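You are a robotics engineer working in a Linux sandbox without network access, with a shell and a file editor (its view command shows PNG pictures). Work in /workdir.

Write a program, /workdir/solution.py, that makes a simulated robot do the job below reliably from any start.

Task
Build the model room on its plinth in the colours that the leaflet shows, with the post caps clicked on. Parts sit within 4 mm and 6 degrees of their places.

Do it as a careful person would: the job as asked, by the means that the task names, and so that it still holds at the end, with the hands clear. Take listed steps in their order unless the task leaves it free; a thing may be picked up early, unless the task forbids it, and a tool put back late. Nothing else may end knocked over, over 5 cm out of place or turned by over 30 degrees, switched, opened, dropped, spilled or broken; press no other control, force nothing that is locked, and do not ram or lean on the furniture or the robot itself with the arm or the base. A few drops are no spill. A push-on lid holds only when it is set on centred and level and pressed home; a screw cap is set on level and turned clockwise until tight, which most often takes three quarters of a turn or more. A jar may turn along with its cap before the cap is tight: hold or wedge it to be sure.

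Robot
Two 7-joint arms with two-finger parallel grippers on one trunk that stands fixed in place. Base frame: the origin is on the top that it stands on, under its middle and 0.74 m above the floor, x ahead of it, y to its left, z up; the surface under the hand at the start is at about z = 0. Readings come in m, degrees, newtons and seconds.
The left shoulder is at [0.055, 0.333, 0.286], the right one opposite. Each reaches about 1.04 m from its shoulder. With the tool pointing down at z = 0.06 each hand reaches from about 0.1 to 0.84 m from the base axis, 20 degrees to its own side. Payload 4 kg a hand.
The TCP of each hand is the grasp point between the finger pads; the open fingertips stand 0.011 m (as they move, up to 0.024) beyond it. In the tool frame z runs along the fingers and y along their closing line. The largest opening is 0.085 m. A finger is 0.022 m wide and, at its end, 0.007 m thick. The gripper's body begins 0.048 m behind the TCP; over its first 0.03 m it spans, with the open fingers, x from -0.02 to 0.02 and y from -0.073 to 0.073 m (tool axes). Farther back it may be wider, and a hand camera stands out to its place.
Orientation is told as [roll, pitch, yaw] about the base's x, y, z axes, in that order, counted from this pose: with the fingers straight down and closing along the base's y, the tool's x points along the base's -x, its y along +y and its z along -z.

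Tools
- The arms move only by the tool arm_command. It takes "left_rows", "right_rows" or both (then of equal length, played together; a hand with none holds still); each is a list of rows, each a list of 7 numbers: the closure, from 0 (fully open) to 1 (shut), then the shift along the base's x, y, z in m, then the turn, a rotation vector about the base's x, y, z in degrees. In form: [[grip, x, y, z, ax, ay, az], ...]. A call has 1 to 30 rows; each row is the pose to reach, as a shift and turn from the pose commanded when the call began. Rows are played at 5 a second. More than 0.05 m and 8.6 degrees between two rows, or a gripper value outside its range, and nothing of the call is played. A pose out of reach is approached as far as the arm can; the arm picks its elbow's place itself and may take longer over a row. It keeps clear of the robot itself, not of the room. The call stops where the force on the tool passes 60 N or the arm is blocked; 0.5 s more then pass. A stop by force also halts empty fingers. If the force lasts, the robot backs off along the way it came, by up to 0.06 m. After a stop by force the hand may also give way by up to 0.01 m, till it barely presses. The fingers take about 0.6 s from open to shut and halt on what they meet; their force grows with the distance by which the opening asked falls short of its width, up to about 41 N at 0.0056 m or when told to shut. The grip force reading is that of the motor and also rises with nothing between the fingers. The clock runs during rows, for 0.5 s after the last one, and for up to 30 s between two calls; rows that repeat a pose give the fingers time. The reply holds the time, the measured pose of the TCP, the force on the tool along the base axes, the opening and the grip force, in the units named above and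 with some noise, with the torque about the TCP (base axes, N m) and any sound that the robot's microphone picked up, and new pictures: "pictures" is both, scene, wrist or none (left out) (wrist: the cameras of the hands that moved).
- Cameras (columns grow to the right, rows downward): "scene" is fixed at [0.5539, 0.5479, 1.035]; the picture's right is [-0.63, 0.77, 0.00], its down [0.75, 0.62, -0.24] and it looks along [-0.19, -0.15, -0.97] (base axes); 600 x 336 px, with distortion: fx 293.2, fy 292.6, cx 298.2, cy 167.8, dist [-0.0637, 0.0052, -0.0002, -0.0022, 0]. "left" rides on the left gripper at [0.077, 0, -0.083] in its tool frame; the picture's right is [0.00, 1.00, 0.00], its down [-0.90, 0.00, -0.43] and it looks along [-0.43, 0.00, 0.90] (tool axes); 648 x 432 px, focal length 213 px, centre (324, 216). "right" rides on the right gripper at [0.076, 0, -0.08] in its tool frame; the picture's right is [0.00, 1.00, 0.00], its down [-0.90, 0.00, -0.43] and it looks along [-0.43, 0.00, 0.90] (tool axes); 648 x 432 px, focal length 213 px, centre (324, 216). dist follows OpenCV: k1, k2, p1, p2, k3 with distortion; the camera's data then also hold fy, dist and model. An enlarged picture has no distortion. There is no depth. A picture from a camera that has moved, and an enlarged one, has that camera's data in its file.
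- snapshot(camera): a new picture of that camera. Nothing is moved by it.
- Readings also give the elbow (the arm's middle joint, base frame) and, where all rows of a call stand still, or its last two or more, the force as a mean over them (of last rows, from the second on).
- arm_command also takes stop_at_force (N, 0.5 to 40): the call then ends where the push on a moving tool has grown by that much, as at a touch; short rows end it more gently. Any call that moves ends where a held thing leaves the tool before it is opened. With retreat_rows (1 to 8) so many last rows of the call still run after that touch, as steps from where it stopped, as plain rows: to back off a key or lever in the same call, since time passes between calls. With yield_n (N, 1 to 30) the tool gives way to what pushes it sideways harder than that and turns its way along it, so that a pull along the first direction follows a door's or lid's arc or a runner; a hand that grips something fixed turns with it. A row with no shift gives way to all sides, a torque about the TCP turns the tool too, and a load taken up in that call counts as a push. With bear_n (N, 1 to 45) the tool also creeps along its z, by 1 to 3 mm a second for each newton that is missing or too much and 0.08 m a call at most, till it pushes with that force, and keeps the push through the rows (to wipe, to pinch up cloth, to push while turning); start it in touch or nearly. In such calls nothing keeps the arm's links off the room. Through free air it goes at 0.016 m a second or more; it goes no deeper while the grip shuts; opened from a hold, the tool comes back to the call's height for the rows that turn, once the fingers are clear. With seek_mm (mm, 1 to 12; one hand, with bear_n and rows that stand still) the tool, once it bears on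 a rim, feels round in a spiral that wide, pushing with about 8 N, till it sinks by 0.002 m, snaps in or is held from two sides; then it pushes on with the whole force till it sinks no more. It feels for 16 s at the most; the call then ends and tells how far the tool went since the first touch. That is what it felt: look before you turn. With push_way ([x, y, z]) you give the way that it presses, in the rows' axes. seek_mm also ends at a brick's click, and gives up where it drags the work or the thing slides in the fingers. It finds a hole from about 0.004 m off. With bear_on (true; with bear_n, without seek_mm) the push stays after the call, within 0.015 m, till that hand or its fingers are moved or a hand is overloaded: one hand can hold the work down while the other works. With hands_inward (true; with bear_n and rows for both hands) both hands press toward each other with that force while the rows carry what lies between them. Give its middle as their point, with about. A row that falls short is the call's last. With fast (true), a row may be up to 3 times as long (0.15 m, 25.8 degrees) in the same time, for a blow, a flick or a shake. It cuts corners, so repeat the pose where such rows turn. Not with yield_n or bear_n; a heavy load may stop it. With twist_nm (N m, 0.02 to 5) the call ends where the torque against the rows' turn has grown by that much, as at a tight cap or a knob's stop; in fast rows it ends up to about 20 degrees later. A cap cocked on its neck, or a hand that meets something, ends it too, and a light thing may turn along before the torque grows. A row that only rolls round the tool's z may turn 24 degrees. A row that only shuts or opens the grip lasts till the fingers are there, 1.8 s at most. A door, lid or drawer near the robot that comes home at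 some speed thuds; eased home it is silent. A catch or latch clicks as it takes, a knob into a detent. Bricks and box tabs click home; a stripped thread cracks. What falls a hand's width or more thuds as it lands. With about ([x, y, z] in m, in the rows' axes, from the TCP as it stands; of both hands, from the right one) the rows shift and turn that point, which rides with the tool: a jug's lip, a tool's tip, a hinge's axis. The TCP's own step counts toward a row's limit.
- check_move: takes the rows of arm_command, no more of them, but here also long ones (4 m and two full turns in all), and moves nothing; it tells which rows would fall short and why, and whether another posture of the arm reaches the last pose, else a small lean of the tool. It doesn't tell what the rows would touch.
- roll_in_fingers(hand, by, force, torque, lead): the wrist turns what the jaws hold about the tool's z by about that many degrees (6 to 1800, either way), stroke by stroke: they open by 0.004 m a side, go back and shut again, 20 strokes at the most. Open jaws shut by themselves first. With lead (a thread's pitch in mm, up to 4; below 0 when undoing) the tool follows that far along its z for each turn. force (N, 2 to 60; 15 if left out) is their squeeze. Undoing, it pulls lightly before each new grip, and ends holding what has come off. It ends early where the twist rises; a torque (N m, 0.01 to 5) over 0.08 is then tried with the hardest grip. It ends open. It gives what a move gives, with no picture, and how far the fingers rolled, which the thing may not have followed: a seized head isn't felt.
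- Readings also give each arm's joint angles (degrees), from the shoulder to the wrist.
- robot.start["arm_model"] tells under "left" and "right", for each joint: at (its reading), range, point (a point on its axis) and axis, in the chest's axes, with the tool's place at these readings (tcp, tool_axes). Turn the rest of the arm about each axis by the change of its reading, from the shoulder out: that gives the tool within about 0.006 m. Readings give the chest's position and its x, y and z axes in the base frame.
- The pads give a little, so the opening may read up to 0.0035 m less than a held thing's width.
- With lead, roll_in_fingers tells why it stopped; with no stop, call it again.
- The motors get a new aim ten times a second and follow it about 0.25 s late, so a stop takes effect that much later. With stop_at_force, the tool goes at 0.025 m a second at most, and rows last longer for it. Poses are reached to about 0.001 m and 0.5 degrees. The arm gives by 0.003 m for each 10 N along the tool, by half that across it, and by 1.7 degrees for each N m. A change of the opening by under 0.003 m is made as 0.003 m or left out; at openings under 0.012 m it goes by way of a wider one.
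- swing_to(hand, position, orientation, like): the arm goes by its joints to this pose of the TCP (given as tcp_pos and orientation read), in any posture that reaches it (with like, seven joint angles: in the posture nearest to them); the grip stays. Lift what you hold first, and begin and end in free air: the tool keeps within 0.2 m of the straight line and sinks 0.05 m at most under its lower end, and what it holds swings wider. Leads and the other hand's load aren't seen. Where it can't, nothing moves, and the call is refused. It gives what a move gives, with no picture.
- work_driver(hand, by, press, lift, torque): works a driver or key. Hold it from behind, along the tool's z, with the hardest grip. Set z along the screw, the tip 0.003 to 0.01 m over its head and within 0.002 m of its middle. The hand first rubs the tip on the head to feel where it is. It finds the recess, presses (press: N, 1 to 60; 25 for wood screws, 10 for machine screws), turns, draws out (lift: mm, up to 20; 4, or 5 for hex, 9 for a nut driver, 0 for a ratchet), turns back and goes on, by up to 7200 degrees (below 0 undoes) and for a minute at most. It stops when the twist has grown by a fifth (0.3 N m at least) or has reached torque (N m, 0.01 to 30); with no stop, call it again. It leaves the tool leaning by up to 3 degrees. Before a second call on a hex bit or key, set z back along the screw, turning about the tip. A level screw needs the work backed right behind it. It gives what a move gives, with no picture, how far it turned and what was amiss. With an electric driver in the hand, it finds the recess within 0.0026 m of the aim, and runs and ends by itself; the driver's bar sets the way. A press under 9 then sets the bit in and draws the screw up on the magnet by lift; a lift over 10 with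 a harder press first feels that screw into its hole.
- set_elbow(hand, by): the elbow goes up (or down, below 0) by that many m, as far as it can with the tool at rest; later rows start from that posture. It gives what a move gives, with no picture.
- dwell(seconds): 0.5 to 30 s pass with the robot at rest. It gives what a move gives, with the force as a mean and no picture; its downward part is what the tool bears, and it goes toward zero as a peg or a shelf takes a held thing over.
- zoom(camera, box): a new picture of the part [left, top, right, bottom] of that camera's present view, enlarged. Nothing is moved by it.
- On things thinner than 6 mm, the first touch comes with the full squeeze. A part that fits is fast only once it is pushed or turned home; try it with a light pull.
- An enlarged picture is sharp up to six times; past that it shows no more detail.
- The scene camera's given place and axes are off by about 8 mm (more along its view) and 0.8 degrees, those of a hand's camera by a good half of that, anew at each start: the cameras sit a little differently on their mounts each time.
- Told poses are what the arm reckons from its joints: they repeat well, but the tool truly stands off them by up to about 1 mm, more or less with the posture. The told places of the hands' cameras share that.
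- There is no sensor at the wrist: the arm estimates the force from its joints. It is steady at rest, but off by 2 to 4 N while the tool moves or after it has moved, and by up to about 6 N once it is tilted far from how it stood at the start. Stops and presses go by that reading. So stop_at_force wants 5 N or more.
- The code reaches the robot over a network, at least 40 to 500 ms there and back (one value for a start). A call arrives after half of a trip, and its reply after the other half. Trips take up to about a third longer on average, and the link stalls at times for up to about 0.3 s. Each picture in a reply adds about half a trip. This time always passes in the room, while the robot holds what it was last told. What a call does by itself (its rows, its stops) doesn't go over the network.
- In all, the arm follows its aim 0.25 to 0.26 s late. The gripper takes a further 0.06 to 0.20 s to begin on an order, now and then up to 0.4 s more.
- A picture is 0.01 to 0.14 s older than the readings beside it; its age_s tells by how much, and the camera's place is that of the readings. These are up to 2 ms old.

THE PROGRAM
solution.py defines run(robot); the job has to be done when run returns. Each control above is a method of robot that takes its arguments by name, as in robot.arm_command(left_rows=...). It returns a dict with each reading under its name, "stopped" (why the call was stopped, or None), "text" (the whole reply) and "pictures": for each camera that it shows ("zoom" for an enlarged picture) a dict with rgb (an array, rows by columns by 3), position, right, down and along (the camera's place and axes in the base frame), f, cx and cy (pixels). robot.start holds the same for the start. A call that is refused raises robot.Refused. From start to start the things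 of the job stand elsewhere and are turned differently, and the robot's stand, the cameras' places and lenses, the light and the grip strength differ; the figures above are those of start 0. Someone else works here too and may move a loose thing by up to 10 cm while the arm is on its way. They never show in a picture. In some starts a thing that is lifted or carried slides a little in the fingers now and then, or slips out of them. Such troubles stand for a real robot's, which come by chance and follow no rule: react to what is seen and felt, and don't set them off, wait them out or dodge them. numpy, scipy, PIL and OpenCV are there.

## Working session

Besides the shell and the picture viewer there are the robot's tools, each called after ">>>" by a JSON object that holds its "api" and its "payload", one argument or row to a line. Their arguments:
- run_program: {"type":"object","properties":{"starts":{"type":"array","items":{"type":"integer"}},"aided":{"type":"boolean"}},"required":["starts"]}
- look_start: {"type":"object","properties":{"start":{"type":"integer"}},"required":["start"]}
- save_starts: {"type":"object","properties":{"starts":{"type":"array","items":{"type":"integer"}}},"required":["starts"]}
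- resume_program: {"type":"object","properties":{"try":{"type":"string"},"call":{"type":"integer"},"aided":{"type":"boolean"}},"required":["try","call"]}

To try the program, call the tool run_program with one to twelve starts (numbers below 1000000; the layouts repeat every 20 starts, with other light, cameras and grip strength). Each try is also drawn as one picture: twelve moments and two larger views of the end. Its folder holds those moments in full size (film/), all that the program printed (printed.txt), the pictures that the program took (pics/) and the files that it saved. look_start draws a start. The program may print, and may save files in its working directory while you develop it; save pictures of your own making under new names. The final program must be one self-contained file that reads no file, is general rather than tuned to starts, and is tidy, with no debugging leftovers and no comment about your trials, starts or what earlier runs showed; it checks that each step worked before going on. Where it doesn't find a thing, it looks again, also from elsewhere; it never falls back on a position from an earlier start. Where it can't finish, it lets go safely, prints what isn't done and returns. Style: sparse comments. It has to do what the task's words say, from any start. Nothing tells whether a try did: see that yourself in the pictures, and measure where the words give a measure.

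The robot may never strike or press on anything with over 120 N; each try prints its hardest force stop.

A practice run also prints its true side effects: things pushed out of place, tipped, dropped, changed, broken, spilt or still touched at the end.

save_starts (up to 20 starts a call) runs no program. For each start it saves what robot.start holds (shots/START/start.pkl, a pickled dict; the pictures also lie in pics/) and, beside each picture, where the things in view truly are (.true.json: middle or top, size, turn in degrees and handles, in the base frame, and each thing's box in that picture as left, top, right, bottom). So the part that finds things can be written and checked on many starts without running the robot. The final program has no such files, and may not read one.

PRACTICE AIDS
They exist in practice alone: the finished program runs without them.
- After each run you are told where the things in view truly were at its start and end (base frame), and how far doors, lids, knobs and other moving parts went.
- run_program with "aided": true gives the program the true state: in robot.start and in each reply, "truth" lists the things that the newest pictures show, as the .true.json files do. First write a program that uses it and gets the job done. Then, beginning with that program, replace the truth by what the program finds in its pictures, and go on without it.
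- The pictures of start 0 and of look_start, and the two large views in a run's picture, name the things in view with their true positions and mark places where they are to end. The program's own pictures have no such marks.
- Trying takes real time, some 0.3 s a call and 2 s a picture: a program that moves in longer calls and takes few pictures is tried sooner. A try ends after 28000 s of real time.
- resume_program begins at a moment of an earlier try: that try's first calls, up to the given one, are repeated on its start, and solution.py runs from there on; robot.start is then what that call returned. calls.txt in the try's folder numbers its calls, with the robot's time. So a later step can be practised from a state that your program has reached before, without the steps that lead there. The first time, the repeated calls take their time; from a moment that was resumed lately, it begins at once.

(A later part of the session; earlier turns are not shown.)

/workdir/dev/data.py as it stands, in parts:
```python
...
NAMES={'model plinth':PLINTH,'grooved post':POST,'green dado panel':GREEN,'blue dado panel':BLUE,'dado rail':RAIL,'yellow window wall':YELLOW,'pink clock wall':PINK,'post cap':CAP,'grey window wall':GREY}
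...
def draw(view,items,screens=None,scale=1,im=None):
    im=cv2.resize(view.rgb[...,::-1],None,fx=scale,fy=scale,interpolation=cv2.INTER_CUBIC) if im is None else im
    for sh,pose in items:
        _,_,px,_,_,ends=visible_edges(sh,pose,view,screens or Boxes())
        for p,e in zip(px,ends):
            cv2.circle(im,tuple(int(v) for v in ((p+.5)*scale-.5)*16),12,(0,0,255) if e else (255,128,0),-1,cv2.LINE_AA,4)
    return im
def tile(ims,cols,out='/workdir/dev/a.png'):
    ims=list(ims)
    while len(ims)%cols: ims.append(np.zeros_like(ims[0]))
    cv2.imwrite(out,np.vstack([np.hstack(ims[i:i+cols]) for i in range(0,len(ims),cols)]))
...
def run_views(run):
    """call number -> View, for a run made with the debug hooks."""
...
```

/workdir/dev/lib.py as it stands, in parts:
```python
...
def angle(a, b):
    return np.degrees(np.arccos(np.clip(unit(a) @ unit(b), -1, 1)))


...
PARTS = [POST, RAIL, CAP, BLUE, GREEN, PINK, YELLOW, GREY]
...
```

```bash
cd /workdir && cat dev/src/p5* && cat dev/t27.py && cat dev/data.py && cat dev/debug.py | head -80
```

```text
# ---------------------------------------------------------------- choosing how to hold a part

TRAY, BARE_TRAY = 9.5 * MM, 7 * MM  # with its ribs, and without


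def cheapest(options):
    return min(options, key=lambda option: option[0], default=(np.inf, None))


class Room:
    """What a hand has to keep clear of: boxes, the table, and patches of tray near the work."""

    def __init__(self, boxes, trays=None, tray_height=TRAY):
        self.boxes, self.trays, self.tray_height = boxes, trays, tray_height

    def around(self, point, tray_height=TRAY):
        return Room(self.boxes.near(point, 0.4), self.trays, tray_height)

    def height(self, points):
        above = points[:, 2].copy()
        low = above < TRAY + 4 * MM
        if self.trays and low.any():
            above[low] -= self.tray_height * (self.trays.query(points[low, :2])[0] < 2.5 * MM)
        return above.min()

    def distance(self, points, limit=0.03):
        low, high = points.min(0) - limit, points.max(0) + limit
        extent = np.einsum('nij,nj->ni', np.abs(self.boxes.R), self.boxes.half)
        least = limit
        for i in np.flatnonzero(np.all((self.boxes.centre + extent > low) & (self.boxes.centre - extent < high), 1)):
            near = points[np.all(np.abs(points - self.boxes.centre[i]) < extent[i] + least, 1)]
            if len(near):
                least = min(least, Boxes(self.boxes.centre[i], self.boxes.half[i], self.boxes.R[i]).distance(near).min())
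        return least

    def strain(self, arm, T, opening, way=Z, rises=(0, 0.02, 0.05)):
        """The cost of bringing the hand to this pose along the way; infinite where it cannot be there."""
        ease = arm.ease(T)
        if ease < 1:
            return np.inf
        fingers, body = (apply(T, points) for points in arm.skin(opening))
        if self.height(fingers) < 1.2 * MM or body[:, 2].min() < 12 * MM:
            return np.inf
        slack = 1.0
        for rise in rises:
            slack = min(slack, 2 * (self.distance(fingers + rise * way) - 1.2 * MM), self.distance(body + rise * way) - 5 * MM)
            if slack < 0:
                return np.inf
        ease = min(ease, arm.ease(shifted(T, 0.1 * way)))
        if ease < 1:
            return np.inf
        return (2 * np.exp(-slack / (4 * MM)) + 2 * np.exp(-ease / 6) + 2 * ramp(body[:, 2].min(), 0.05, 0.012)
                + (angle(T[:3, 2], -Z) / 30) ** 2)


class Grip:
    def __init__(self, shape, R, spot, bite, width):
        self.width, self.across = width * MM, abs(R[2, 1]) > 0.5
        tip = fingertip(self.width)
        self.tool = frame(np.array(spot) * MM + (bite * MM - tip) * R[:, 2], R)
        pad = np.array([(x, self.width / 2 - 1.2 * MM, z) for x in np.arange(-10, 11, 2) * MM
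                        for z in tip - np.arange(0.5, 37, 1) * MM])
        self.touch = np.count_nonzero(shape.boxes.distance(apply(self.tool, pad)) < 0)
        self.cost = 0.0


@functools.cache
def grips(shape):
    """Ways to hold the shape, best first; its flips give the others."""
    length, thickness, height = shape.size / MM
    pitches = [p * s for p in (0, 5, 10, 15, 20, 25, 32, 40, 48, 56) for s in (1, -1)][1:]
    steep = [p * s for p in range(65, 160, 10) for s in (1, -1)]
    if shape is CAP:
        bites = (7.5, 6, 4.5, 3, 1.5, 0, -1.5)
        ways = list(itertools.product(pitches + steep, [(0, 0, -2)], bites))
        ways += itertools.product(pitches[:7], [(-6, 0, -2), (6, 0, -2)], bites)
    elif shape is POST:
        ways = itertools.product(pitches + steep[:8], [(0, 0, z) for z in (44, 20, 0)], (24, 16, 9, 5, 2))
    elif shape is RAIL:
        ways = itertools.product(pitches[:15], [(x, 0, 0) for x in (0, -15, 15, -30, 30)], (5, 3.5, 2, 0.5, -1, -2.5))
    else:
        spots = [(x, 0, height / 2 - 12) for x in (0, -12, 12, -25, 25, -45, 45)]
        ways = list(itertools.product(pitches + steep[:6], spots, (18, 11, 4, 0) if shape.kind == 'wall' else (13, 10, 4, 1, -2)))
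        ways += itertools.product((150, 165, 180, 195, 210), [(0, 0, 12 - height / 2)], (10, 4))
    found = [Grip(shape, tool_down(0, pitch), spot, bite, thickness) for pitch, spot, bite in ways]
    if length > 100:
        ways = itertools.product((0, 180), pitches[:11], (0, -18, 18, -45, 45), (9, 6, 4.5, 3, 1.6, 0.5, -1.5, -3.3))
        found += [Grip(shape, turn(X, 90) @ tool_down(yaw, pitch), (x, 0, 0), bite, height) for yaw, pitch, x, bite in ways]
    for across in (False, True):
        family = [grip for grip in found if grip.across == across and grip.touch]
        for grip in family:
            share = grip.touch / max(other.touch for other in family)
            middle = grip.tool[:3, 3] + 0.012 * grip.tool[:3, 2]
            lever = abs(middle[0]) / {'wall': 0.004, 'dado': 0.008}.get(shape.kind, 0.025)
            grip.cost = -3 * np.log(share) + lever + (shape is POST) * abs(middle[2] - 0.032) / 0.04
            if shape.kind == 'wall':  # a swivel shows only while the camera sees the wall's end face
                grip.cost += 2 * ramp(abs(apply(grip.tool, np.array([77, 0, -83]) * MM)[0]) - length / 2 * MM, 0.025, 0.01)
    return sorted((grip for grip in found if grip.touch > 8), key=lambda grip: grip.cost)


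def helper_grips(shape):
    """Holds on an end of a part, with the part upright when the hand is level and its camera is underneath."""
    if shape is POST:
        grip = Grip(shape, axes(Y, X), (0, 0, -42), 10, 22)
    else:
        grip = Grip(shape, axes(Y, X), (-65, 0, 0), 36, shape.size[1] / MM)
    return [flip @ grip.tool for flip in shape.flips]


def approach(T):
    """The way out from a grip: as nearly upward as the pads allow."""
    return unit(Z - T[2, 1] * T[:3, 1])


def choose_touch(arm, room, point):
    """The cheapest (cost, tool pose) with the shut fingertips on the point."""
    leans = [np.eye(3)] + [turn(bearing(arm.azimuth(point) + side), by) for by in (12, 24) for side in range(0, 360, 90)]
    turns = [lean @ tool_down(yaw) for lean in leans for yaw in range(0, 360, 15)]
    options = [frame(point - fingertip(0) * R[:, 2], R) for R in turns]
    return cheapest((room.strain(arm, shifted(T, 6 * MM * Z), 0) + gap(T, arm.aim)[1] / 180 + angle(T[:3, 2], -Z) / 6, T)
                    for T in options)


def choose_shift(arm, plinth, clutter, parts):
    """The shortest way for the plinth, clear of the clutter, to where the hand has room over the model and beside it."""
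    places = apply(plinth, np.array([T[:3, 3] for _, _, T in STEPS[:5]]))
    middles = np.reshape([part.pose[:3, 3] * (1, 1, 0) for part in parts], (-1, 3))
    base = PLINTH.boxes.at(plinth)
    clutter = clutter[base.distance(clutter) < 0.21]

    def cost(shift):
        cramped = max(0, *(least - arm.radius(p + shift) for least, p in zip((0.225, 0.225, 0.225, 0.252, 0.252), places)))
        to_model = np.linalg.norm((middles[:, None] - places - shift)[..., :2], axis=2).min(1)
        crowded = np.maximum(0.08 - to_model, 0.042 - base.distance(middles - shift)).clip(0).sum()
        return 5 * cramped + 2 * crowded + np.linalg.norm(shift)

    options = [(cost(np.zeros(3)), np.zeros(3))]
    for degrees in range(-88, 89, 4):
        for shift in np.arange(0.01, 0.2, 0.004)[:, None] * bearing(arm.azimuth(plinth[:3, 3]) + degrees):
            if np.count_nonzero(base.distance(clutter - shift) < 5 * MM) > 2:
                break
            options.append((cost(shift), shift))
    return cheapest(options)[1]


def choose_grip(arm, room, shape, pose, afterwards, shunned):
    """The cheapest (cost, pose of the part, grip, opening) for which afterwards(grip) has a finite cost too."""
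    options = []
    for flip in shape.flips:
        for grip in grips(shape):
            T = pose @ flip @ grip.tool
            if T[2, 2] < -0.5 and abs(T[2, 1]) < 0.8:
                options.append((grip.cost + (np.degrees(np.arccos(min(1, -T[2, 2]))) / 30) ** 2, len(options), flip, grip, T))
    best, later = None, {}
    for bound, _, flip, grip, T in sorted(options):
        if best and bound >= best[0]:
            break
        if later.get(grip, 0) + bound >= (best[0] if best else np.inf):
            continue
        cost, opening = min((room.strain(arm, T, opening, approach(T)) + extra, opening) for extra, opening in (
            (0, min(grip.width + 16 * MM, WIDE_OPEN)), (1, grip.width + 8 * MM)))
        if cost == np.inf or room.height(apply(T, arm.skin(grip.width)[0])) < 1.2 * MM:
            continue
        if grip not in later:
            later[grip] = afterwards(grip)
        cost += grip.cost + later[grip] + sum(3.0 for S in shunned if np.all(np.less(gap(S, T), (12 * MM, 25))))
        if cost < (best[0] if best else np.inf):
            best = cost, pose @ flip, grip, opening
    return best
from data import *
import collections
QT=collections.namedtuple('QT','shape pose quality')
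def planner(run,n):
    p=pickle.load(open(f'/workdir/runs/{run}/plan{n}.pkl','rb'))
    s=int(run.split('start')[1])%20
    st=pickle.load(open(f'/workdir/shots/{s}/start.pkl','rb'))
    r=FakeRobot(); r.start=st; b=Builder(r)
    if p['side']=='right': b.arm,b.helper=b.helper,b.arm
    b.loose=[QT(PARTS[i],T,1.0) for i,T in p['loose']]; b.trays=p['trays']; b.stands=Boxes(**p['stands']); b.other_hand=Boxes(**p['other']); b.plinth=p['plinth']
    b.built={n:(s,T) for n,s,T in STEPS if n in p['built']}; b.tops=p['tops']; b.shunned=p['shunned']
    return b,Thing(PARTS[p['thing'][0]],p['thing'][1])
if __name__=='__main__':
    b,th=planner('024_start13',131)
    name,sh,T=STEPS[3]; arm=b.arm
    seat=b.seat(sh,T)[0]; print(seat[:3,3],arm.radius(seat[:3,3]))
    room=b.room().around(seat[:3,3])
    for g in grips(sh)[:40]:
      if abs(g.tool[0,3])<.03 and not g.across:
        out=[]
        for f in sh.flips:
            for early in (0,.016,.034):
                G=shifted(seat@f@g.tool,early*Z)
                fi,bo=(apply(G,p) for p in arm.skin(g.width+8*MM))
                out.append(f"{arm.ease(G):.0f},{arm.ease(shifted(G,.1*Z)):.0f}/{min(room.distance(fi+r*Z) for r in (0,.015,.04,.07))*1e3:.0f},{min(room.distance(bo+r*Z) for r in (0,.015,.04,.07))*1e3:.0f}")
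        print(np.round(g.tool[:3,3]*1e3),round(np.degrees(np.arctan2(g.tool[0,2],-g.tool[2,2]))),f'{g.cost:.1f}',' '.join(out))
    print([arm.posture(seat@f@grips(sh)[0].tool)[:3] for f in sh.flips])
import sys,glob,pickle,json,time
sys.path.insert(0,'/workdir/dev')
from lib import *
import lib
RUNS=sorted(glob.glob('/workdir/runs/01[123]_start*'))
class FakeRobot:
    pass
def readpic(f):
    p=json.load(open(f[:-4]+'.json')); p['rgb']=cv2.imread(f)[...,::-1].copy(); return p
def load(run):
    m=pickle.load(open(run+'/meta.pkl','rb'))
    st=m['start']; st['pictures']={k:readpic(f'{run}/pics/000_{k}.png') for k in ('left','right','scene')}
    r=FakeRobot(); r.start=st; link=Link(r); arms={s:Arm(link,s) for s in ('left','right')}
    fs=sorted(glob.glob(run+'/pics/*.png'))[3:]
    views=[]; truth={}
    for s,f in zip(m['shots'],fs):
        a=arms[s['side']]; p=dict(s['pic']); p['rgb']=cv2.imread(f)[...,::-1].copy()
        v=View(p,a.camera,(finger_boxes(s['width'])+palm_boxes(s['width'])).at(s['tool'])); v.tag=s['tag']; v.tool=s['tool']; views.append(v)
        for t in s['truth'] or []:
            if 'centre' in t: truth[(t['name'],tuple(np.round(np.array(t['centre'])/.01)))]=t
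    tr=[]
    for t in truth.values():
        if not any(u['name']==t['name'] and np.linalg.norm(np.subtract(u['centre'],t['centre']))<.006 for u in tr): tr.append(t)
    return dict(start=st,arms=arms,arm=a,views=views,truth=tr,name=run.split('start')[-1])
NAMES={'model plinth':PLINTH,'grooved post':POST,'green dado panel':GREEN,'blue dado panel':BLUE,'dado rail':RAIL,'yellow window wall':YELLOW,'pink clock wall':PINK,'post cap':CAP,'grey window wall':GREY}
def true_pose(t):
    c=np.array(t['centre'],float); sh=NAMES[t['name']]
    if sh is PLINTH: c[2]-=.011
    if sh is POST: c[2]+=.005
    R=turn(Z,t['yaw'])
    if sh is RAIL and t['tilt']>80: R=R@turn(X,90)
    return frame(c,R)
def draw(view,items,screens=None,scale=1,im=None):
    im=cv2.resize(view.rgb[...,::-1],None,fx=scale,fy=scale,interpolation=cv2.INTER_CUBIC) if im is None else im
    for sh,pose in items:
        _,_,px,_,_,ends=visible_edges(sh,pose,view,screens or Boxes())
        for p,e in zip(px,ends):
            cv2.circle(im,tuple(int(v) for v in ((p+.5)*scale-.5)*16),12,(0,0,255) if e else (255,128,0),-1,cv2.LINE_AA,4)
    return im
def tile(ims,cols,out='/workdir/dev/a.png'):
    ims=list(ims)
    while len(ims)%cols: ims.append(np.zeros_like(ims[0]))
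    cv2.imwrite(out,np.vstack([np.hstack(ims[i:i+cols]) for i in range(0,len(ims),cols)]))
def scatter(sets,xr,yr,xs,ys,W=700,H=480):
    im=np.full((H,W,3),255,np.uint8)
    fx=lambda x:((x-xr[0])/(xr[1]-xr[0])*W); fy=lambda y:(H-(y-yr[0])/(yr[1]-yr[0])*H)
    for x in np.arange(xr[0],xr[1],xs): cv2.line(im,(int(fx(x)),0),(int(fx(x)),H),(220,220,220)); cv2.putText(im,f'{x:g}',(int(fx(x))+2,H-3),0,.4,(0,0,0))
    for y in np.arange(yr[0],yr[1],ys): cv2.line(im,(0,int(fy(y))),(W,int(fy(y))),(220,220,220)); cv2.putText(im,f'{y:.2g}',(2,int(fy(y))-2),0,.4,(0,0,0))
    for x,y,c in sets:
        u,v=fx(x).astype(int),fy(y).astype(int); k=(u>=0)&(u<W)&(v>=0)&(v<H); im[v[k],u[k]]=c
    return im
def prepared(run):
    d=load(run); cam=d['arm'].camera
    cam.error,cam.balance,d['plinth']=pickle.load(open('/workdir/dev/cal.pkl','rb'))[d['name']]
    return d
def err(sh,pose,d):
    ts=[t for t in d['truth'] if NAMES.get(t['name']) is sh]
    if not ts: return 999,0,None
    t=min(ts,key=lambda t:np.linalg.norm(true_pose(t)[:3,3]-pose[:3,3])); T=true_pose(t)
    a=min(gap(pose@F,T)[1] for F in sh.flips) if (t['tilt']<2 or t['tilt']==90) and sh is not CAP else abs(angle(pose[:3,2],Z)-t['tilt'])
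    return gap(pose,T)[0]*1e3,a,t
def run_views(run):
    """call number -> View, for a run made with the debug hooks."""
    d = f'/workdir/runs/{run}'
    meta = pickle.load(open(d + '/meta.pkl', 'rb'))
    fs = sorted((f for f in glob.glob(d + '/pics/*.png') if '/000_' not in f), key=lambda f: int(f.split('/')[-1].split('_')[0]))
    out = {}
    for m, f in zip(meta, fs):
        p = readpic(f); cam = Camera(p); cam.error, cam.balance = m['error'], m['balance']
        v = View(p, cam, (finger_boxes(m['width']) + palm_boxes(m['width'])).at(m['tool'])); v.m = m; out[m['n']] = v
    return out
import time as _time, traceback as _tb, pickle as _pk
_log, _moves = open('log.txt', 'w'), open('moves.txt', 'w')
_S = dict(n=0, truth=[], job=None, depth=0)
_NAMES = {'model plinth': PLINTH, 'grooved post': POST, 'green dado panel': GREEN, 'blue dado panel': BLUE, 'dado rail': RAIL,
          'yellow window wall': YELLOW, 'pink clock wall': PINK, 'post cap': CAP, 'grey window wall': GREY}
def _say(*a):
    print(f"[{_S['n']}]" + ' ' * _S['depth'], *a, file=_log, flush=True)
def _v(p, k=1e3, d=1):
    return '(' + ','.join(f'{x * k:.{d}f}' for x in np.ravel(p)) + ')'
def _true(shape, p):
    ts = [t for t in _S['truth'] if _NAMES.get(t['name']) is shape]
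    if not ts: return ''
    off = np.array([0, 0, .005 if shape is POST else -.011 if shape is PLINTH else 0])
    t = min(ts, key=lambda t: np.linalg.norm(t['centre'] + off - p))
    return f" true{_v(t['centre'] + off, d=0)}y{t['yaw']:.0f}t{t['tilt']}"
def _fit(f):
    return (f"{f.shape.kind[:4]}/{f.shape.colour[:3]} q{f.quality:.2f} s{f.score:.2f} n{f.count} {_v(f.pose[:3, 3])}"
            f"y{heading(f.pose[:3, 0]):.1f}t{angle(f.pose[:3, 2], Z):.1f}" + _true(f.shape, f.pose[:3, 3]))
def _short(t):
    t = str(t or '')
    return 'TOUCH' if 'as much as was asked' in t else t.split('): ')[-1][:70]
_call = Link.call
def _logged_call(self, tool, **k):
    _S['n'] += 1
    r = _call(self, tool, **k)
    if r.get('truth'): _S['truth'] = r['truth']
    if 'left_tcp_pos' in r:
        side = 'right' if 'right_rows' in k or k.get('hand') == 'right' else 'left'
        extra = {a: b for a, b in k.items() if not a.endswith('rows') and a not in ('pictures', 'push_way')}
        line = (tool[:3], side[0], ' '.join(f'{a[:4]}={b}' for a, b in extra.items()), _v(r[side + '_tcp_pos']), 'F', _v(r[side + '_wrist_force'], 1), 'w', r[side + '_grip_width'],
                _short(r['stopped']), r.get('heard') or '')
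        joints = _v(r[side + '_joint angles'], 1, 0)
        print(f"[{_S['n']}]", *line, 'J' + joints, file=_moves, flush=True)
        if r.get('heard') or (r['stopped'] and _short(r['stopped']) != 'TOUCH'):
            _say(' >', *line)
    return r
Link.call = _logged_call
def _wrap(cls, name, before=None, after=None):
    old = getattr(cls, name)
    def new(self, *a, **k):
        if before: _say(name, before(self, *a, **k))
        _S['depth'] += 1
        try:
            r = old(self, *a, **k)
        except Trouble as e:
            if not getattr(e, 'told', 0): _say('!!', name, repr(e)); e.told = 1
            raise
        finally:
            _S['depth'] -= 1
        if after: _say(name, '->', after(self, r, *a, **k))
        return r
    setattr(cls, name, new)
_init = View.__init__
def _view_init(self, *a, **k):
    _init(self, *a, **k); self.n = _S['n']
View.__init__ = _view_init
def _draw(tag, views, fits, screens=None):
    for v in views:
        im = v.rgb[..., ::-1].copy()
        for sh, pose in fits:
            _, _, px, _, _, ends = visible_edges(sh, pose, v, screens or Boxes())
            for p, e in zip(px, ends):
                cv2.circle(im, tuple(int(x * 16) for x in p), 14, (0, 0, 255) if e else (255, 128, 0), -1, cv2.LINE_AA, 4)
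        cv2.imwrite(f'o{v.n:04d}_{tag}.jpg', im)
_circle = Bench.circle
def _kept_circle(self, *a, **k):
    _S['views'] = _circle(self, *a, **k); return _S['views']
Bench.circle = _kept_circle
def _after_inspect(self, r, place, *a):
    _draw('insp', _S['views'], [(t.shape, t.pose) for t in self.loose])
    return ''.join('\n       ' + _fit(t) for t in self.loose if np.linalg.norm((t.pose[:3, 3] - place)[:2]) < .09)
def _after_hold(self, fit, views, height=None):
    _draw('hold', views, [(fit.shape, fit.pose), (PLINTH, self.plinth)])
    return _fit(fit) + ' hold' + _v(self.held[1][:3, 3]) + _v(rotvec(self.held[1][:3, :3] @ DOWN), 1)
_look = Bench.look
_meta = []
def _logged_look(self, points=None, arm=None):
    v = _look(self, points, arm); arm = arm or self.arm
    _meta.append(dict(n=_S['n'], side=arm.side, tool=arm.pose, width=arm.width, truth=_S['truth'], error=arm.camera.error.copy(), balance=arm.camera.balance,
                      plinth=self.plinth, built=list(self.built), held=self.held and (PARTS.index(self.held[0]), self.held[1])))
```

```bash
cd /workdir && cat dev/src/p2* && grep -n "class Fit" -A95 dev/src/p3_vision.py
```

```text
# ---------------------------------------------------------------- the kit and the hand (sizes in mm)

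OUTLINE, MARK, SMOOTH, DETAIL = range(4)


def edge(a, b, face1, face2, sort, step=3.0):
    """Samples along an edge: point, tangent, the normals of its two faces and its sort."""
    a, b = np.array(a, float), np.array(b, float)
    n = max(1, round(np.linalg.norm(b - a) / step))
    return [np.r_[(a + (b - a) * (i + 0.5) / n) * MM, unit(b - a), face1, face2, sort] for i in range(n)]


def prism(outline, z0, z1, sort=OUTLINE, step=3.0, short=1.5):
    """Edges of an upright prism over an anticlockwise outline."""
    rows, points = [], [np.r_[p, 0.0] for p in outline]
    for a, b, c in zip(points, points[1:] + points[:1], points[2:] + points[:2]):
        side, following = unit(np.cross(b - a, Z)), unit(np.cross(c - b, Z))
        fine = step if np.linalg.norm(b - a) > 30 else short
        rows += edge(a + z1 * Z, b + z1 * Z, side, Z, sort, fine) + edge(a + z0 * Z, b + z0 * Z, side, -Z, sort, fine)
        if np.cross(side, following)[2] > 0:
            rows += edge(b + z0 * Z, b + z1 * Z, side, following, sort, step if z1 - z0 > 30 else 2.0)
    return rows


def lathe(profile, sort=OUTLINE, n=48, sharp=9):
    """Edges of a turned body; the profile lists (radius, height) from the bottom up, the first few of them sharp."""
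    profile = np.array(profile, float)
    normals = [np.array([0.0, -1.0])] + [unit(np.array([b[1] - a[1], a[0] - b[0]])) for a, b in zip(profile, profile[1:])]
    normals.append(np.array([0.0, 1.0]))
    rows = []
    for k in range(n):
        before, here, middle, after = (turn(Z, 360 * (k + d) / n) for d in (-0.5, 0, 0.5, 1))
        for i, (r, z) in enumerate(profile):
            below, above = (np.array([m[0], 0, m[1]]) for m in normals[i:i + 2])
            p = np.array([r, 0, z])
            rows += edge(here @ p, after @ p, middle @ below, middle @ above, sort if i < sharp else SMOOTH, 99)
            if i + 1 < len(profile):
                q = np.array([profile[i + 1, 0], 0, profile[i + 1, 1]])
                rows += edge(here @ p, here @ q, before @ above, middle @ above, SMOOTH if sort == OUTLINE else -1, 2.0)
    return [r for r in rows if r[12] >= 0]


def rectangle(x0, x1, y0, y1):
    return [(x0, y0), (x1, y0), (x1, y1), (x0, y1)]


def patch(outline, z, step):
    """The border of a flat patch that is not of the part's colour."""
    rows, points = [], [np.r_[p, z] for p in outline]
    for a, b in zip(points, points[1:] + points[:1]):
        rows += edge(a, b, -unit(np.cross(b - a, Z)), Z, MARK, step)
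    return rows


class Shape:
    def __init__(self, kind, colour, size, boxes, edges, flips):
        self.kind, self.colour, self.size, self.boxes = kind, colour, np.array(size) * MM, boxes
        self.edges = np.array(edges)
        self.flips = [frame(R=R) for R in flips]
        self.skin = boxes.skin(6 * MM)


def panel_shape(kind, colour, height, picture):
    h = height / 2
    edges, face = np.array(prism(rectangle(-65, 65, -3, 3), -h, h, short=0.5)), np.array(patch(picture, 3, 3.0))
    if kind == 'dado':
        edges[(edges[:, 2] < face[:, 1].max()) & (np.abs(edges[:, 4]) < 0.5), 12] = DETAIL
        face = face[face[:, 7] < -0.5]
    for R in (turn(X, 90), turn(Z, 180) @ turn(X, 90)):
        edges = np.vstack([edges, np.c_[(face[:, :12].reshape(-1, 4, 3) @ R.T).reshape(-1, 12), face[:, 12]]])
    return Shape(kind, colour, (130, 6, height), Boxes.spans((-65, 65, -3, 3, -h, h)), edges, [np.eye(3), turn(Z, 180)])


def post_shape():
    side = [(11, -11), (11, -3.5), (6, -3.5), (6, 3.5), (11, 3.5)]
    section = [tuple((turn(Z, 90 * k) @ np.r_[p, 0])[:2]) for k in range(4) for p in side]
    bars = [(3.5 * i, 11 * i, 3.5 * j, 11 * j, -63, 62) for i in (-1, 1) for j in (-1, 1)]
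    boxes = Boxes.spans(*bars, (-6, 6, -6, 6, -63, 62), (-2.8, 2.8, -2.8, 2.8, 62, 71), (-6.7, 6.7, -6.7, 6.7, -81, -63))
    edges = prism(section, -63, 62, step=5.0) + lathe([(4, 63), (4, 70), (3, 71)], DETAIL, 24)
    edges += prism(rectangle(-6.7, 6.7, -6.7, 6.7), -80.7, -63, DETAIL)
    return Shape('post', 'white', (22, 22, 126), boxes, edges, [turn(Z, 90 * k) for k in range(4)])


def peg_shape():
    return Shape('peg', 'wood', (8, 8, 8), Boxes.spans((-2.8, 2.8, -2.8, 2.8, 0, 8)), lathe([(4, 0), (4, 7), (3, 8)], n=36), [])


def rail_shape():
    """A bar with rounded edges, and a sharp tongue at each end."""
    edges = [row for row in prism(rectangle(-65, 65, -3, 3), -7, 7, step=2.0, short=0.5) if abs(row[0]) > 60 * MM]
    half = np.array([60.0, 6.0, 7.0])
    for along, (i, j) in enumerate(((1, 2), (0, 2), (0, 1))):
        for si, sj in itertools.product((-1, 1), repeat=2):
            way, u, v = np.eye(3)[along], si * np.eye(3)[i], sj * np.eye(3)[j]
            for face, other in ((u, v), (v, u)):
                middle, reach = (u + v) * half - 1.2 * other, way * (half - 1.5)
                rows = edge(middle - reach, middle + reach, face, unit(u + v), SMOOTH, 3.0 if along == 0 else 1.5)
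                edges += [row for row in rows if along != 1 or abs(row[1]) > 3 * MM]
    return Shape('rail', 'white', (130, 12, 14), Boxes.spans((-59.3, 59.3, -5.5, 5.5, -6.5, 6.5), (-65, 65, -3, 3, -7, 7)),
                 edges, [np.eye(3), turn(Z, 180), turn(X, 180), turn(Y, 180)])


def cap_shape():
    boxes = sum((Boxes.spans((-11.5, 11.5, -3.1, 3.1, -8.5, 4)).at(frame(R=turn(Z, a))) for a in range(0, 180, 30)),
                Boxes.spans((-3, 3, -3, 3, 4, 8)))
    edges = lathe([(11.2, -8.5), (12, -7.7), (12, 3.7), (5, 7.7), (1.5, 8.5)], sharp=3)
    return Shape('cap', 'gold', (24, 24, 17), boxes, edges, [turn(Z, a) for a in range(0, 360, 15)])


def plinth_shape():
    edges = prism(BASE, 0, 22, step=5.0) + patch(FLOOR, 22, 5.0)
    for x, y in SOCKETS:
        edges += patch(rectangle(x - 7, x + 7, y - 7, y + 7), 22, 2.0)
    return Shape('plinth', 'white', (190, 190, 22), Boxes.spans((-95, 95, -95, 95, 0, 22)), edges, [np.eye(3)])


SOCKETS = [(-72, 72), (72, 72), (-72, -72)]
BASE, FLOOR = rectangle(-95, 95, -95, 95), rectangle(-61, 87, -87, 61)
DECK, POST_TOP, TENON = 22 * MM, 148 * MM, 18 * MM
PLINTH, POST, PEG, RAIL, CAP = plinth_shape(), post_shape(), peg_shape(), rail_shape(), cap_shape()
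SKIRTING, WINDOW = rectangle(-65, 65, -21, -15), rectangle(-29, 29, -30, 23)
CLOCK = [14.3 * bearing(a)[:2] + (0, 5.7) for a in range(0, 360, 15)]
BLUE, GREEN = (panel_shape('dado', colour, 42, SKIRTING) for colour in ('blue', 'green'))
PINK = panel_shape('wall', 'pink', 68, CLOCK)
YELLOW, GREY = (panel_shape('wall', colour, 68, WINDOW) for colour in ('yellow', 'grey'))
PANELS, GROOVED = ('dado', 'wall'), ('dado', 'wall', 'rail')
PARTS = [POST, RAIL, CAP, BLUE, GREEN, PINK, YELLOW, GREY]


def left_wall(z):
    return frame(np.array([-72, 0, z]) * MM, turn(Z, 90))


def right_wall(z):
    return frame(np.array([0, 72, z]) * MM)


# The leaflet's steps: what goes where, in the plinth's frame.
STEPS = ([(f'post {i + 1}', POST, frame(np.array([x, y, 85]) * MM)) for i, (x, y) in enumerate(SOCKETS)]
         + [('blue dado panel', BLUE, left_wall(43)), ('green dado panel', GREEN, right_wall(43)),
            ('left dado rail', RAIL, left_wall(71)), ('right dado rail', RAIL, right_wall(71)),
            ('pink clock wall', PINK, left_wall(112)), ('yellow window wall', YELLOW, right_wall(112))]
         + [(f'post cap {i + 1}', CAP, frame(np.array([x, y, 156.5]) * MM)) for i, (x, y) in enumerate(SOCKETS)])

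WIDE_OPEN = 0.085


def fingertip(opening):
    """How far the fingertips stand beyond the TCP."""
    return 0.024 + 0.0572 * (np.sqrt(1 - (opening / 0.1144 - 0.096) ** 2) - 0.995)


def finger_boxes(opening):
    w, tip = opening / 2 / MM, fingertip(opening) / MM
    boxes = Boxes()
    for s in (-1, 1):
        boxes += Boxes.spans((-11, 11, s * w, s * (w + 7), tip - 37.5, tip),
                             (-9, 9, s * (w + 7), s * (w + 13), tip - 42, tip - 6))
    return boxes


def palm_boxes(opening):
    w, tip = opening / 2 / MM, fingertip(opening) / MM
    boxes = Boxes.spans((-10, 10, -22, 22, -68, -53), (-20, 20, -42, 42, -95, -68))
    for s in (-1, 1):
        knuckle = (0, s * (58 + w * 0.24), -68 - w * 0.5)
        boxes += Boxes.spans((-14, 14, s * (w + 3), s * (w + 28), tip - 55, tip - 40))
        boxes += Boxes.bar((0, s * (w + 9), tip - 54), (0, s * 14, -88), 38, 12)
        boxes += Boxes.bar((0, s * (w + 24), tip - 44), knuckle, 28, 13)
    return boxes


def wrist_boxes():
    drums = Boxes.spans((-37, 37, -16, 16, -200, -92), (-43, 43, -18, 18, -355, -200))
    boxes = Boxes.spans((-59, -34, -19, 19, -127, -84), (36, 80, -46, 46, -172, -138), (34, 70, -6, 6, -126, -100))
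    return sum((drums.at(frame(R=turn(Z, a))) for a in range(0, 180, 45)), boxes)


CAMERA_HOUSING = Boxes.spans((-16, 16, -14, 14, -30, 0))
TRUNK = Boxes.spans((-15, 15, -15, 15, 0, 250), (-112, 62, -25, 25, 65, 112), (-46, 46, -46, 46, 0, 65))  # its foot
246:class Fit:
247-    """A shape's pose as the edges in the views show it; with a camera, that camera's error is found as well."""
248-
249-    def __init__(self, shape, guess, views, spread, screens=None, reach=(10, 7, 5, 3, 2, 1.2, 1.2), camera=None, pivot=0 * Z):
250-        self.shape, self.pose, screens = shape, guess, screens or Boxes()
251-        prior = np.eye(13)
252-        prior[:3, 3:6] = np.cross(np.eye(3), pivot).T
253-        prior /= np.r_[spread, leeway(6, 0.8) if camera else np.full(6, 1e-7), BLUR][:, None]
254-        prior = prior.T @ prior
255-        for r in reach:
256-            found = [match_edges(shape, self.pose, view, screens, r * MM) for view in views]
257-            point, across, shift, merit, noise, ends = map(np.concatenate, zip(*found))
258-            J = np.c_[across, np.cross(point, across), np.zeros((len(point), 6)), ends]
259-            if camera:
260-                J[:, 6:12] = np.vstack([self.camera_rows(view, *f[:2]) for view, f in zip(views, found)])
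261-            off = np.r_[twist(inv(guess) @ self.pose), twist(camera.error) if camera else np.zeros(6), 0]
262-            step = np.zeros(13)
263-            for scale in (1, 0.6, 0.35, 0.25):
264-                miss = (shift - J @ step) / np.maximum(scale * r * MM, 1.3 * noise)
265-                weight = merit * np.where(ends, 1, 0.5) / (1 + miss ** 2) ** 2 / (4 * noise ** 2 + (0.5 * r * MM) ** 2)
266-                step = np.linalg.solve(J.T @ (J * weight[:, None]) + prior, J.T @ (weight * shift) - prior @ off)
267-            self.pose = self.pose @ untwist(step[:6])
268-            if camera:
269-                camera.error = camera.error @ untwist(step[6:12])
270-        hit = ramp(merit, 0.04, 0.25) * np.exp(-0.5 * ((shift - J @ step) / (2 * noise)) ** 2)
271-        self.count = int(ends.sum())
272-        self.score = hit[ends].sum() / (self.count + 5)
273-        self.match = self.score + 0.3 * hit[~ends].sum() / ((~ends).sum() + 5)
274-        fill, metal = surface(shape, self.pose, views, screens)
275-        self.quality = self.match * ramp(fill, 0.15, 0.6)
276-        if shape is CAP:
277-            self.quality *= metal * cap_faces(self.pose, views, screens)
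278-        elif shape.kind == 'dado' and self.pose[2, 2] < 0.7:
279-            self.quality *= skirting(self.pose, views, screens)
280-
281-    def camera_rows(self, view, point, across):
282-        T = inv(view.pose) @ self.pose
283-        q, g = apply(T, point), across @ T[:3, :3].T
284-        return -np.hstack([g, np.cross(q, g)])
285-
286-
287-# ---------------------------------------------------------------- finding the plinth
288-
289-def plinth_pattern(yaw, cell):
290-    ticks = np.arange(-0.145, 0.1451, cell / 2)
291-    x, y = np.moveaxis(np.stack(np.meshgrid(ticks, ticks, indexing='ij'), -1) @ turn(Z, yaw)[:2, :2] / MM, -1, 0)
292-    white = (np.maximum(abs(x), abs(y)) < 95) & (np.maximum(abs(x - 13), abs(y + 13)) > 74)
293-    for sx, sy in SOCKETS:
294-        white &= np.maximum(abs(x - sx), abs(y - sy)) > 7
295-    near = np.maximum(abs(x), abs(y)) < 112
296-    pattern = cv2.GaussianBlur(white.astype(np.float32), (0, 0), 1.5)[::2, ::2]
297-    return pattern, near[::2, ::2].astype(np.float32)
298-
299-
300-def plinth_guesses(view, cell=0.005):
301-    """Poses where the view shows a white border round a wooden floor, with how well, best first."""
302-    xs, ys = np.arange(-0.1, 0.9, cell), np.arange(-1.0, 1.0, cell)
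303-    grid = np.stack(np.meshgrid(xs, ys, [DECK], indexing='ij'), -1)[:, :, 0]
304-    pixels, inside = view.project(grid)
305-    seen = (inside & ~np.array([view.hand.hides(view.eye, row) for row in grid])).astype(np.float32)
306-    rgb = sample(view.smooth(), pixels) + 10
307-    pale = (rgb.min(-1) / rgb.max(-1) * ramp(rgb.min(-1), 50, 130)).astype(np.float32) * seen
308-    best, best_yaw = 0, 0
309-    for yaw in range(0, 360, 6):
310-        pattern, near = plinth_pattern(yaw, cell)
311-        n, p, pp, a, aa, ap = (cv2.filter2D(image, -1, kernel * near, borderType=cv2.BORDER_CONSTANT) for image, kernel in (
312-            (seen, 1), (seen, pattern), (seen, pattern ** 2), (pale, 1), (pale ** 2, 1), (pale, pattern)))
313-        n = np.maximum(n, 1)
314-        match = (ap - a * p / n) / np.sqrt((np.maximum(aa - a * a / n, 0) + 0.002 * n) * (np.maximum(pp - p * p / n, 0) + 1))
315-        match *= np.sqrt(n / near.sum())
316-        best, best_yaw = np.maximum(best, match), np.where(match > best, yaw, best_yaw)
317-    peaks = np.argwhere((best == ndimage.maximum_filter(best, 21)) & (best > 0.4))
318-    return sorted(((float(best[i, j]), frame((xs[i], ys[j], 0), turn(Z, best_yaw[i, j]))) for i, j in peaks), key=lambda g: -g[0])
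319-
320-
321-# ---------------------------------------------------------------- finding the parts
322-
323-VOXEL = 4 * MM
324-
325-
326-class Hull:
327-    """For each colour, how far the views agree that a cell over the table has it."""
328-
329-    def __init__(self, views, colours, centre, radius, known):
330-        self.origin = np.r_[centre[:2] - radius, VOXEL / 2]
331-        size = (round(2 * radius / VOXEL),) * 2 + (45,)
332-        self.seen = np.zeros(size, np.float32)
333-        self.yes = {colour: np.zeros(size, np.float32) for colour in colours}
334-        for view in views:
335-            clear = ~view.cover(view.hand.grown(3 * MM) + known.grown(1.5 * MM))
336-            layers = [(self.seen, clear.astype(np.float32))] + [(self.yes[c], clear * view.tint(c)) for c in colours]
337-            first = apply(inv(view.pose), self.origin + VOXEL * np.moveaxis(np.indices((1, *size[1:]))[:, 0], 0, -1))
338-            for i in range(size[0]):
339-                q = first + i * VOXEL * view.pose[0, :3]
340-                pixels = (view.centre + view.f * q[..., :2] / np.maximum(q[..., 2:], 1e-4)).astype(np.float32)
341-                for total, image in layers:
```

```bash
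cd /workdir && awk -F'[][]' '$2>=322 && $2<=345' runs/039_start94/moves.txt | cut -c1-170; grep -h "measure_hold ->" runs/03[069]_*/log.txt runs/033_*/log.txt | sed 's/.*hold(/hold(/' | wc -l; grep -h "!!" runs/03[0369]_*/log.txt runs/02[89]_*/log.txt | sed 's/^\[[0-9]*\] *//' | sort | uniq -c | sort -rn | head -40
```

```text
[322] arm l  (242.0,119.8,204.4) F (-0.3,0.7,-0.2) w 0.0147   J(23,5,-28,123,3,52,-3)
[324] arm l  (241.7,119.1,205.1) F (0.7,0.4,-2.2) w 0.0147   J(32,4,-19,123,2,52,-117)
[326] arm l  (241.2,118.5,114.6) F (1.3,-1.0,-0.7) w 0.022   J(30,24,-34,126,26,46,15)
[328] arm l  (241.8,117.0,114.9) F (0.7,-0.4,-0.4) w 0.022   J(30,24,-34,125,26,46,15)
[329] arm l stop=7 (241.4,117.2,71.7) F (0.4,-0.3,0.3) w 0.022   J(35,30,-29,128,33,38,8)
[330] arm l  (241.4,117.2,71.7) F (0.2,0.4,1.1) w 0.0059   J(35,30,-29,128,33,38,8)
[331] arm l  (240.9,117.6,99.4) F (1.4,0.3,-0.6) w 0.0059   J(32,26,-32,127,29,43,12)
[332] arm l  (355.8,348.1,247.9) F (-0.5,-1.8,-3.3) w 0.0059   J(-13,4,-2,115,-8,64,-50)
[333] arm l  (370.9,379.7,238.1) F (-0.3,-0.9,-0.3) w 0.0059   J(-16,8,3,112,-11,64,-62)
[336] arm r  (359.4,-329.9,329.5) F (-2.0,0.3,0.4) w 0.0851   J(23,-2,23,104,1,78,120)
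[337] arm l  (370.8,378.9,268.5) F (0.1,-1.0,-2.4) w 0.0059   J(-16,6,3,109,-10,69,-64)
[338] arm l  (377.9,816.2,319.5) F (1.7,-0.9,-2.4) w 0.0059   J(-52,39,11,48,-7,93,4)
[339] arm l  (378.0,815.8,172.4) F (-0.6,0.4,-1.9) w 0.0 the held thing left the tool; the commanded pose is now the measured o thud, thud J(-51,43,11,68,-8,69,5)
[340] arm r  (359.3,-329.9,329.4) F (-2.0,0.4,0.5) w 0.0851  thud J(23,-2,23,104,1,78,120)
[341] arm l  (377.9,815.6,172.1) F (-0.5,0.2,-2.3) w 0.0101   J(-51,43,11,68,-8,69,5)
[342] arm l  (378.4,815.8,205.2) F (-0.1,-0.5,-1.2) w 0.0101   J(-51,41,11,65,-7,74,5)
[343] arm l  (378.4,815.8,205.5) F (0.9,-0.7,-1.0) w 0.0101   J(-39,44,38,66,-26,78,-98)
[345] arm l  (378.0,816.2,205.7) F (1.0,0.9,-2.0) w 0.0101   J(-52,42,11,65,-8,75,5)
779
     20 !! do Trouble('the hand has no room to take the rail')
     14 !! untwist Trouble('swing_to was refused: it found no way there; nothing moved')
     13 !! inspect Trouble('the left hand did not get where it was sent')
     10 !! do Dropped('the part slipped out of the fingers')
      9 !! do Trouble('no yellow wall was found')
      8 !! pick Trouble('the fingers met something beside the cap')
      8 !! pick Trouble('the cap is not where it was')
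      5 !! put_aside Dropped('the part slipped out of the fingers')
      3 !! take_back Trouble('the dado cannot be taken back')
      3 !! pick Trouble('the rail is not where it was')
      3 !! measure_hold Askew('the wall has shifted too far in the fingers')
      3 !! measure_hold Askew('the dado has shifted too far in the fingers')
      3 !! do Trouble('no blue dado was found')
      2 !! slide_in Dropped('the part slipped out of the fingers')
      2 !! pick Trouble('the left hand did not get where it was sent')
      2 !! hand_over Dropped('the part slipped out of the fingers')
      1 !! do Trouble('the cap is not in its place')
      1 !! do Trouble('the cap could not be lined up')
      1 !! do Askew('the rail would not go in')
      1 !! check Trouble('the left hand did not get where it was sent')
```

```bash
cd /workdir && for r in $(grep -l "put_aside Dropped\|Askew" runs/0[23]*/log.txt); do echo "== $r"; grep -n "put_aside\|Askew\|Dropped" $r | cut -c1-140; done 2>&1 | head -90
```

```text
== runs/024_start0/log.txt
145:[388]   !! measure_hold Askew('the wall has shifted too far in the fingers')
146:[389] put_aside left
147:[396] put_aside -> (391.9,782.3,0.0)
== runs/024_start6/log.txt
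161:[425]   !! measure_hold Askew('the wall has shifted too far in the fingers')
162:[426] put_aside left
163:[432] put_aside -> (379.8,799.1,0.0)
208:[538]   !! measure_hold Askew('the wall has shifted too far in the fingers')
209:[539] put_aside left
210:[545] put_aside -> (380.0,799.2,0.0)
== runs/024_start7/log.txt
77:[217]   !! measure_hold Askew('the rail has shifted too far in the fingers')
78:[218] put_aside left
79:[225] put_aside -> (344.2,-78.6,0.0)
== runs/028_start33/log.txt
60:[156] put_aside right
61:[162] put_aside -> (381.6,-107.6,0.0)
69:[185]    !! measure_hold Askew('the dado has shifted too far in the fingers')
70:[189] put_aside left
71:[195] put_aside -> (401.6,-67.6,0.0)
79:[208]   !! hand_over Dropped('the part slipped out of the fingers')
86:[227]    !! measure_hold Askew('the dado has shifted too far in the fingers')
87:[231] put_aside left
89:[232]  !! put_aside Dropped('the part slipped out of the fingers')
== runs/029_start21/log.txt
68:[177]   !! measure_hold Askew('the dado has shifted too far in the fingers')
69:[179] put_aside left
71:[182]  !! put_aside Dropped('the part slipped out of the fingers')
96:[257]  !! do Dropped('the part slipped out of the fingers')
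== runs/029_start43/log.txt
105:[294]   !! measure_hold Askew('the wall has shifted too far in the fingers')
106:[296] put_aside left
108:[297]  !! put_aside Dropped('the part slipped out of the fingers')
116:[314]   !! hand_over Dropped('the part slipped out of the fingers')
== runs/033_start76/log.txt
104:[315]   !! measure_hold Askew('the wall has shifted too far in the fingers')
105:[317] put_aside left
107:[320]  !! put_aside Dropped('the part slipped out of the fingers')
== runs/039_start84/log.txt
106:[290]  !! do Askew('the rail would not go in')
107:[292] put_aside left
108:[330] put_aside -> (367.2,799.8,0.0)
== runs/039_start94/log.txt
23:[70]  !! do Dropped('the part slipped out of the fingers')
111:[335]   !! measure_hold Askew('the wall has shifted too far in the fingers')
112:[337] put_aside left
114:[339]  !! put_aside Dropped('the part slipped out of the fingers')
```

```bash
cd /workdir && ls runs/039_start94 | grep -v "^o[0-9]\|^plan" | head -20; ls runs/039_start94/film | head -20; python3 - <<'E'
import cv2,glob,numpy as np
ims=[cv2.imread(f'/workdir/shots/{s}/pics/'+[f.split('/')[-1] for f in glob.glob(f'/workdir/shots/{s}/pics/*scene.png')][0]) for s in (14,0,6,1,4,7)]
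cv2.imwrite('/workdir/dev/a.png',np.vstack([np.hstack(ims[i:i+2]) for i in (0,2,4)]))
E
```

```text
calls.txt
film
film.png
log.txt
meta.pkl
moves.txt
pics
printed.txt
solution.py
00_0s.png
01_44s.png
02_111s.png
03_200s.png
04_315s.png
05_444s.png
06_612s.png
07_840s.png
08_1095s.png
09_1355s.png
10_1586s.png
11_1815s.png
```

View /workdir/dev/a.png

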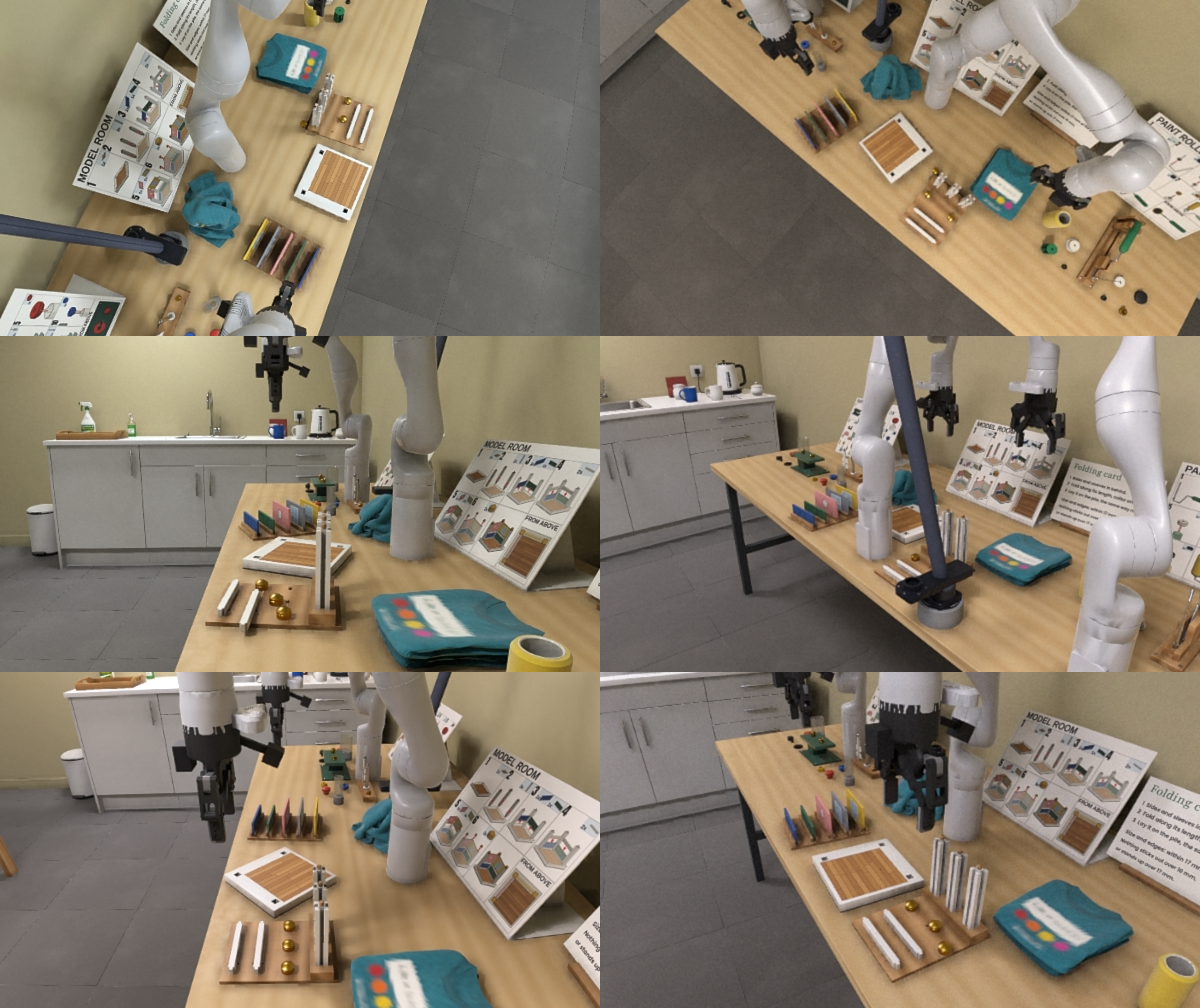

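```bash
cd /workdir/dev && cat t70.py | head -40; cat > t72.py <<'E'
from t27 import *
cases=[('024_start0',388),('024_start6',425),('024_start6',538),('024_start7',217),('028_start33',185),('028_start33',227),('029_start21',177),('029_start43',294),('033_start76',315),('039_start94',335)]
ims=[]
for run,n in cases:
    V=run_views(run); v=V[n-1] if n-1 in V and V[n-1].m['held'] else V[n]; m=v.m; sh=PARTS[m['held'][0]]; T=m['tool']@m['held'][1]
    ts=[t for t in m['truth'] if NAMES.get(t['name']) is sh]
    t=min(ts,key=lambda t:np.linalg.norm(t['centre']-T[:3,3])) if ts else None
    print(run,n,sh.kind,'held',np.round(m['held'][1][:3,3]*1e3),'moved',t and np.round((t['centre']-T[:3,3])*1e3),t and t['tilt'],'tool tilt',round(angle(m['tool'][:3,2],-Z)))
    ims.append(cv2.resize(draw(v,[(sh,T)]),(432,288)))
    del V
tile(ims,4)
E
python3 t72.py
```

```text
from t27 import *
def case(run,ks,cap):
    V=run_views(run); views=[V[k] for k in ks]; m=views[-1].m
    r=FakeRobot(); r.start=pickle.load(open(f"/workdir/shots/{int(run.split('start')[1])%20}/start.pkl",'rb')); b=Builder(r); b.plinth=m['plinth']
    b.built={n:(s,T) for n,s,T in STEPS if n in m['built']}
    b.loose=[QT(POST,frame((.28+dx,y,.09)),1.) for dx,y in ((0,.536),(.0004,.59))]; b.note_stands()
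    b.loose=[QT(POST,frame((.28,.644,.09)),1.)]; b.note_stands(); b.note_stands(); b.loose=[]
    print(np.round(b.stands.centre*1e3), [round(heading(R[:,0])) for R in b.stands.R])
    place=np.array(cap)
    cells = level_grid(place, 0.1, 2 * MM, TRAY)
    tray = ndimage.uniform_filter(share_seen(views, 'tray', cells, b.screens()), 3) > 0.6
    b.trays = cells[ndimage.binary_opening(tray, np.ones((4, 4)))][:, :2]
    name,sh,T=STEPS[-1]
    for d in ((0,0,0),(0,.001,0),(0,-.001,-.001),(.008,0,0),(-.012,0,0)):
      for yaw in (0,7):
        th=Thing(CAP,frame(place+d,turn(Z,yaw)))
        straight=lambda g:b.best_setting(sh,T,g.tool,g.width)[0]
        out=[]
        for h in (TRAY,BARE_TRAY,0):
            p=choose_grip(b.arm,b.room(th,wary=h>0).around(place,h),CAP,th.pose,straight,[])
            if p:
                G=p[1]@p[2].tool; fi=apply(G,b.arm.skin(p[3])[0])
                out.append(f"{p[0]:.1f} close{heading(G[:3,1]):.0f} cam{heading(G[:3,0]):.0f} z{np.round(G[:3,2],2)} tip{fi[:,2].min()*1e3:.0f} open{p[3]*1e3:.0f} blk{b.stands.distance(fi).min()*1e3:.1f}"); break
            out.append(None)
        print(d,yaw,out)
case('036_start75',(427,429,431),(.2703,.4972,.0082))
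024_start0 388 wall held [ 0. -0. 28.] moved [0. 1. 1.] 3 tool tilt 4
024_start6 425 wall held [ 0.  0. 33.] moved [-1. -2.  6.] 9 tool tilt 2
024_start6 538 wall held [-1.  1. 28.] moved [-1.  2.  0.] 2 tool tilt 11
024_start7 217 rail held [30. -0. 23.] moved [ -1.   0. -13.] 10 tool tilt 5
028_start33 185 dado held [-0.  0. 19.] moved [-0. -0. -1.] 91 tool tilt 0
028_start33 227 dado held [-0.  0. 21.] moved [0. 1. 1.] 90 tool tilt 0
029_start21 177 dado held [ 2. -0. 33.] moved [ -1.  -5. -10.] 8 tool tilt 1
029_start43 294 wall held [ 4.  0. 28.] moved [ -0.   0. -27.] 0 tool tilt 10
033_start76 315 wall held [ 8. -0. 44.] moved [  1.  -2. -12.] 2 tool tilt 12
039_start94 335 wall held [ 4.  0. 28.] moved [  0.   0. -30.] 0 tool tilt 10
```

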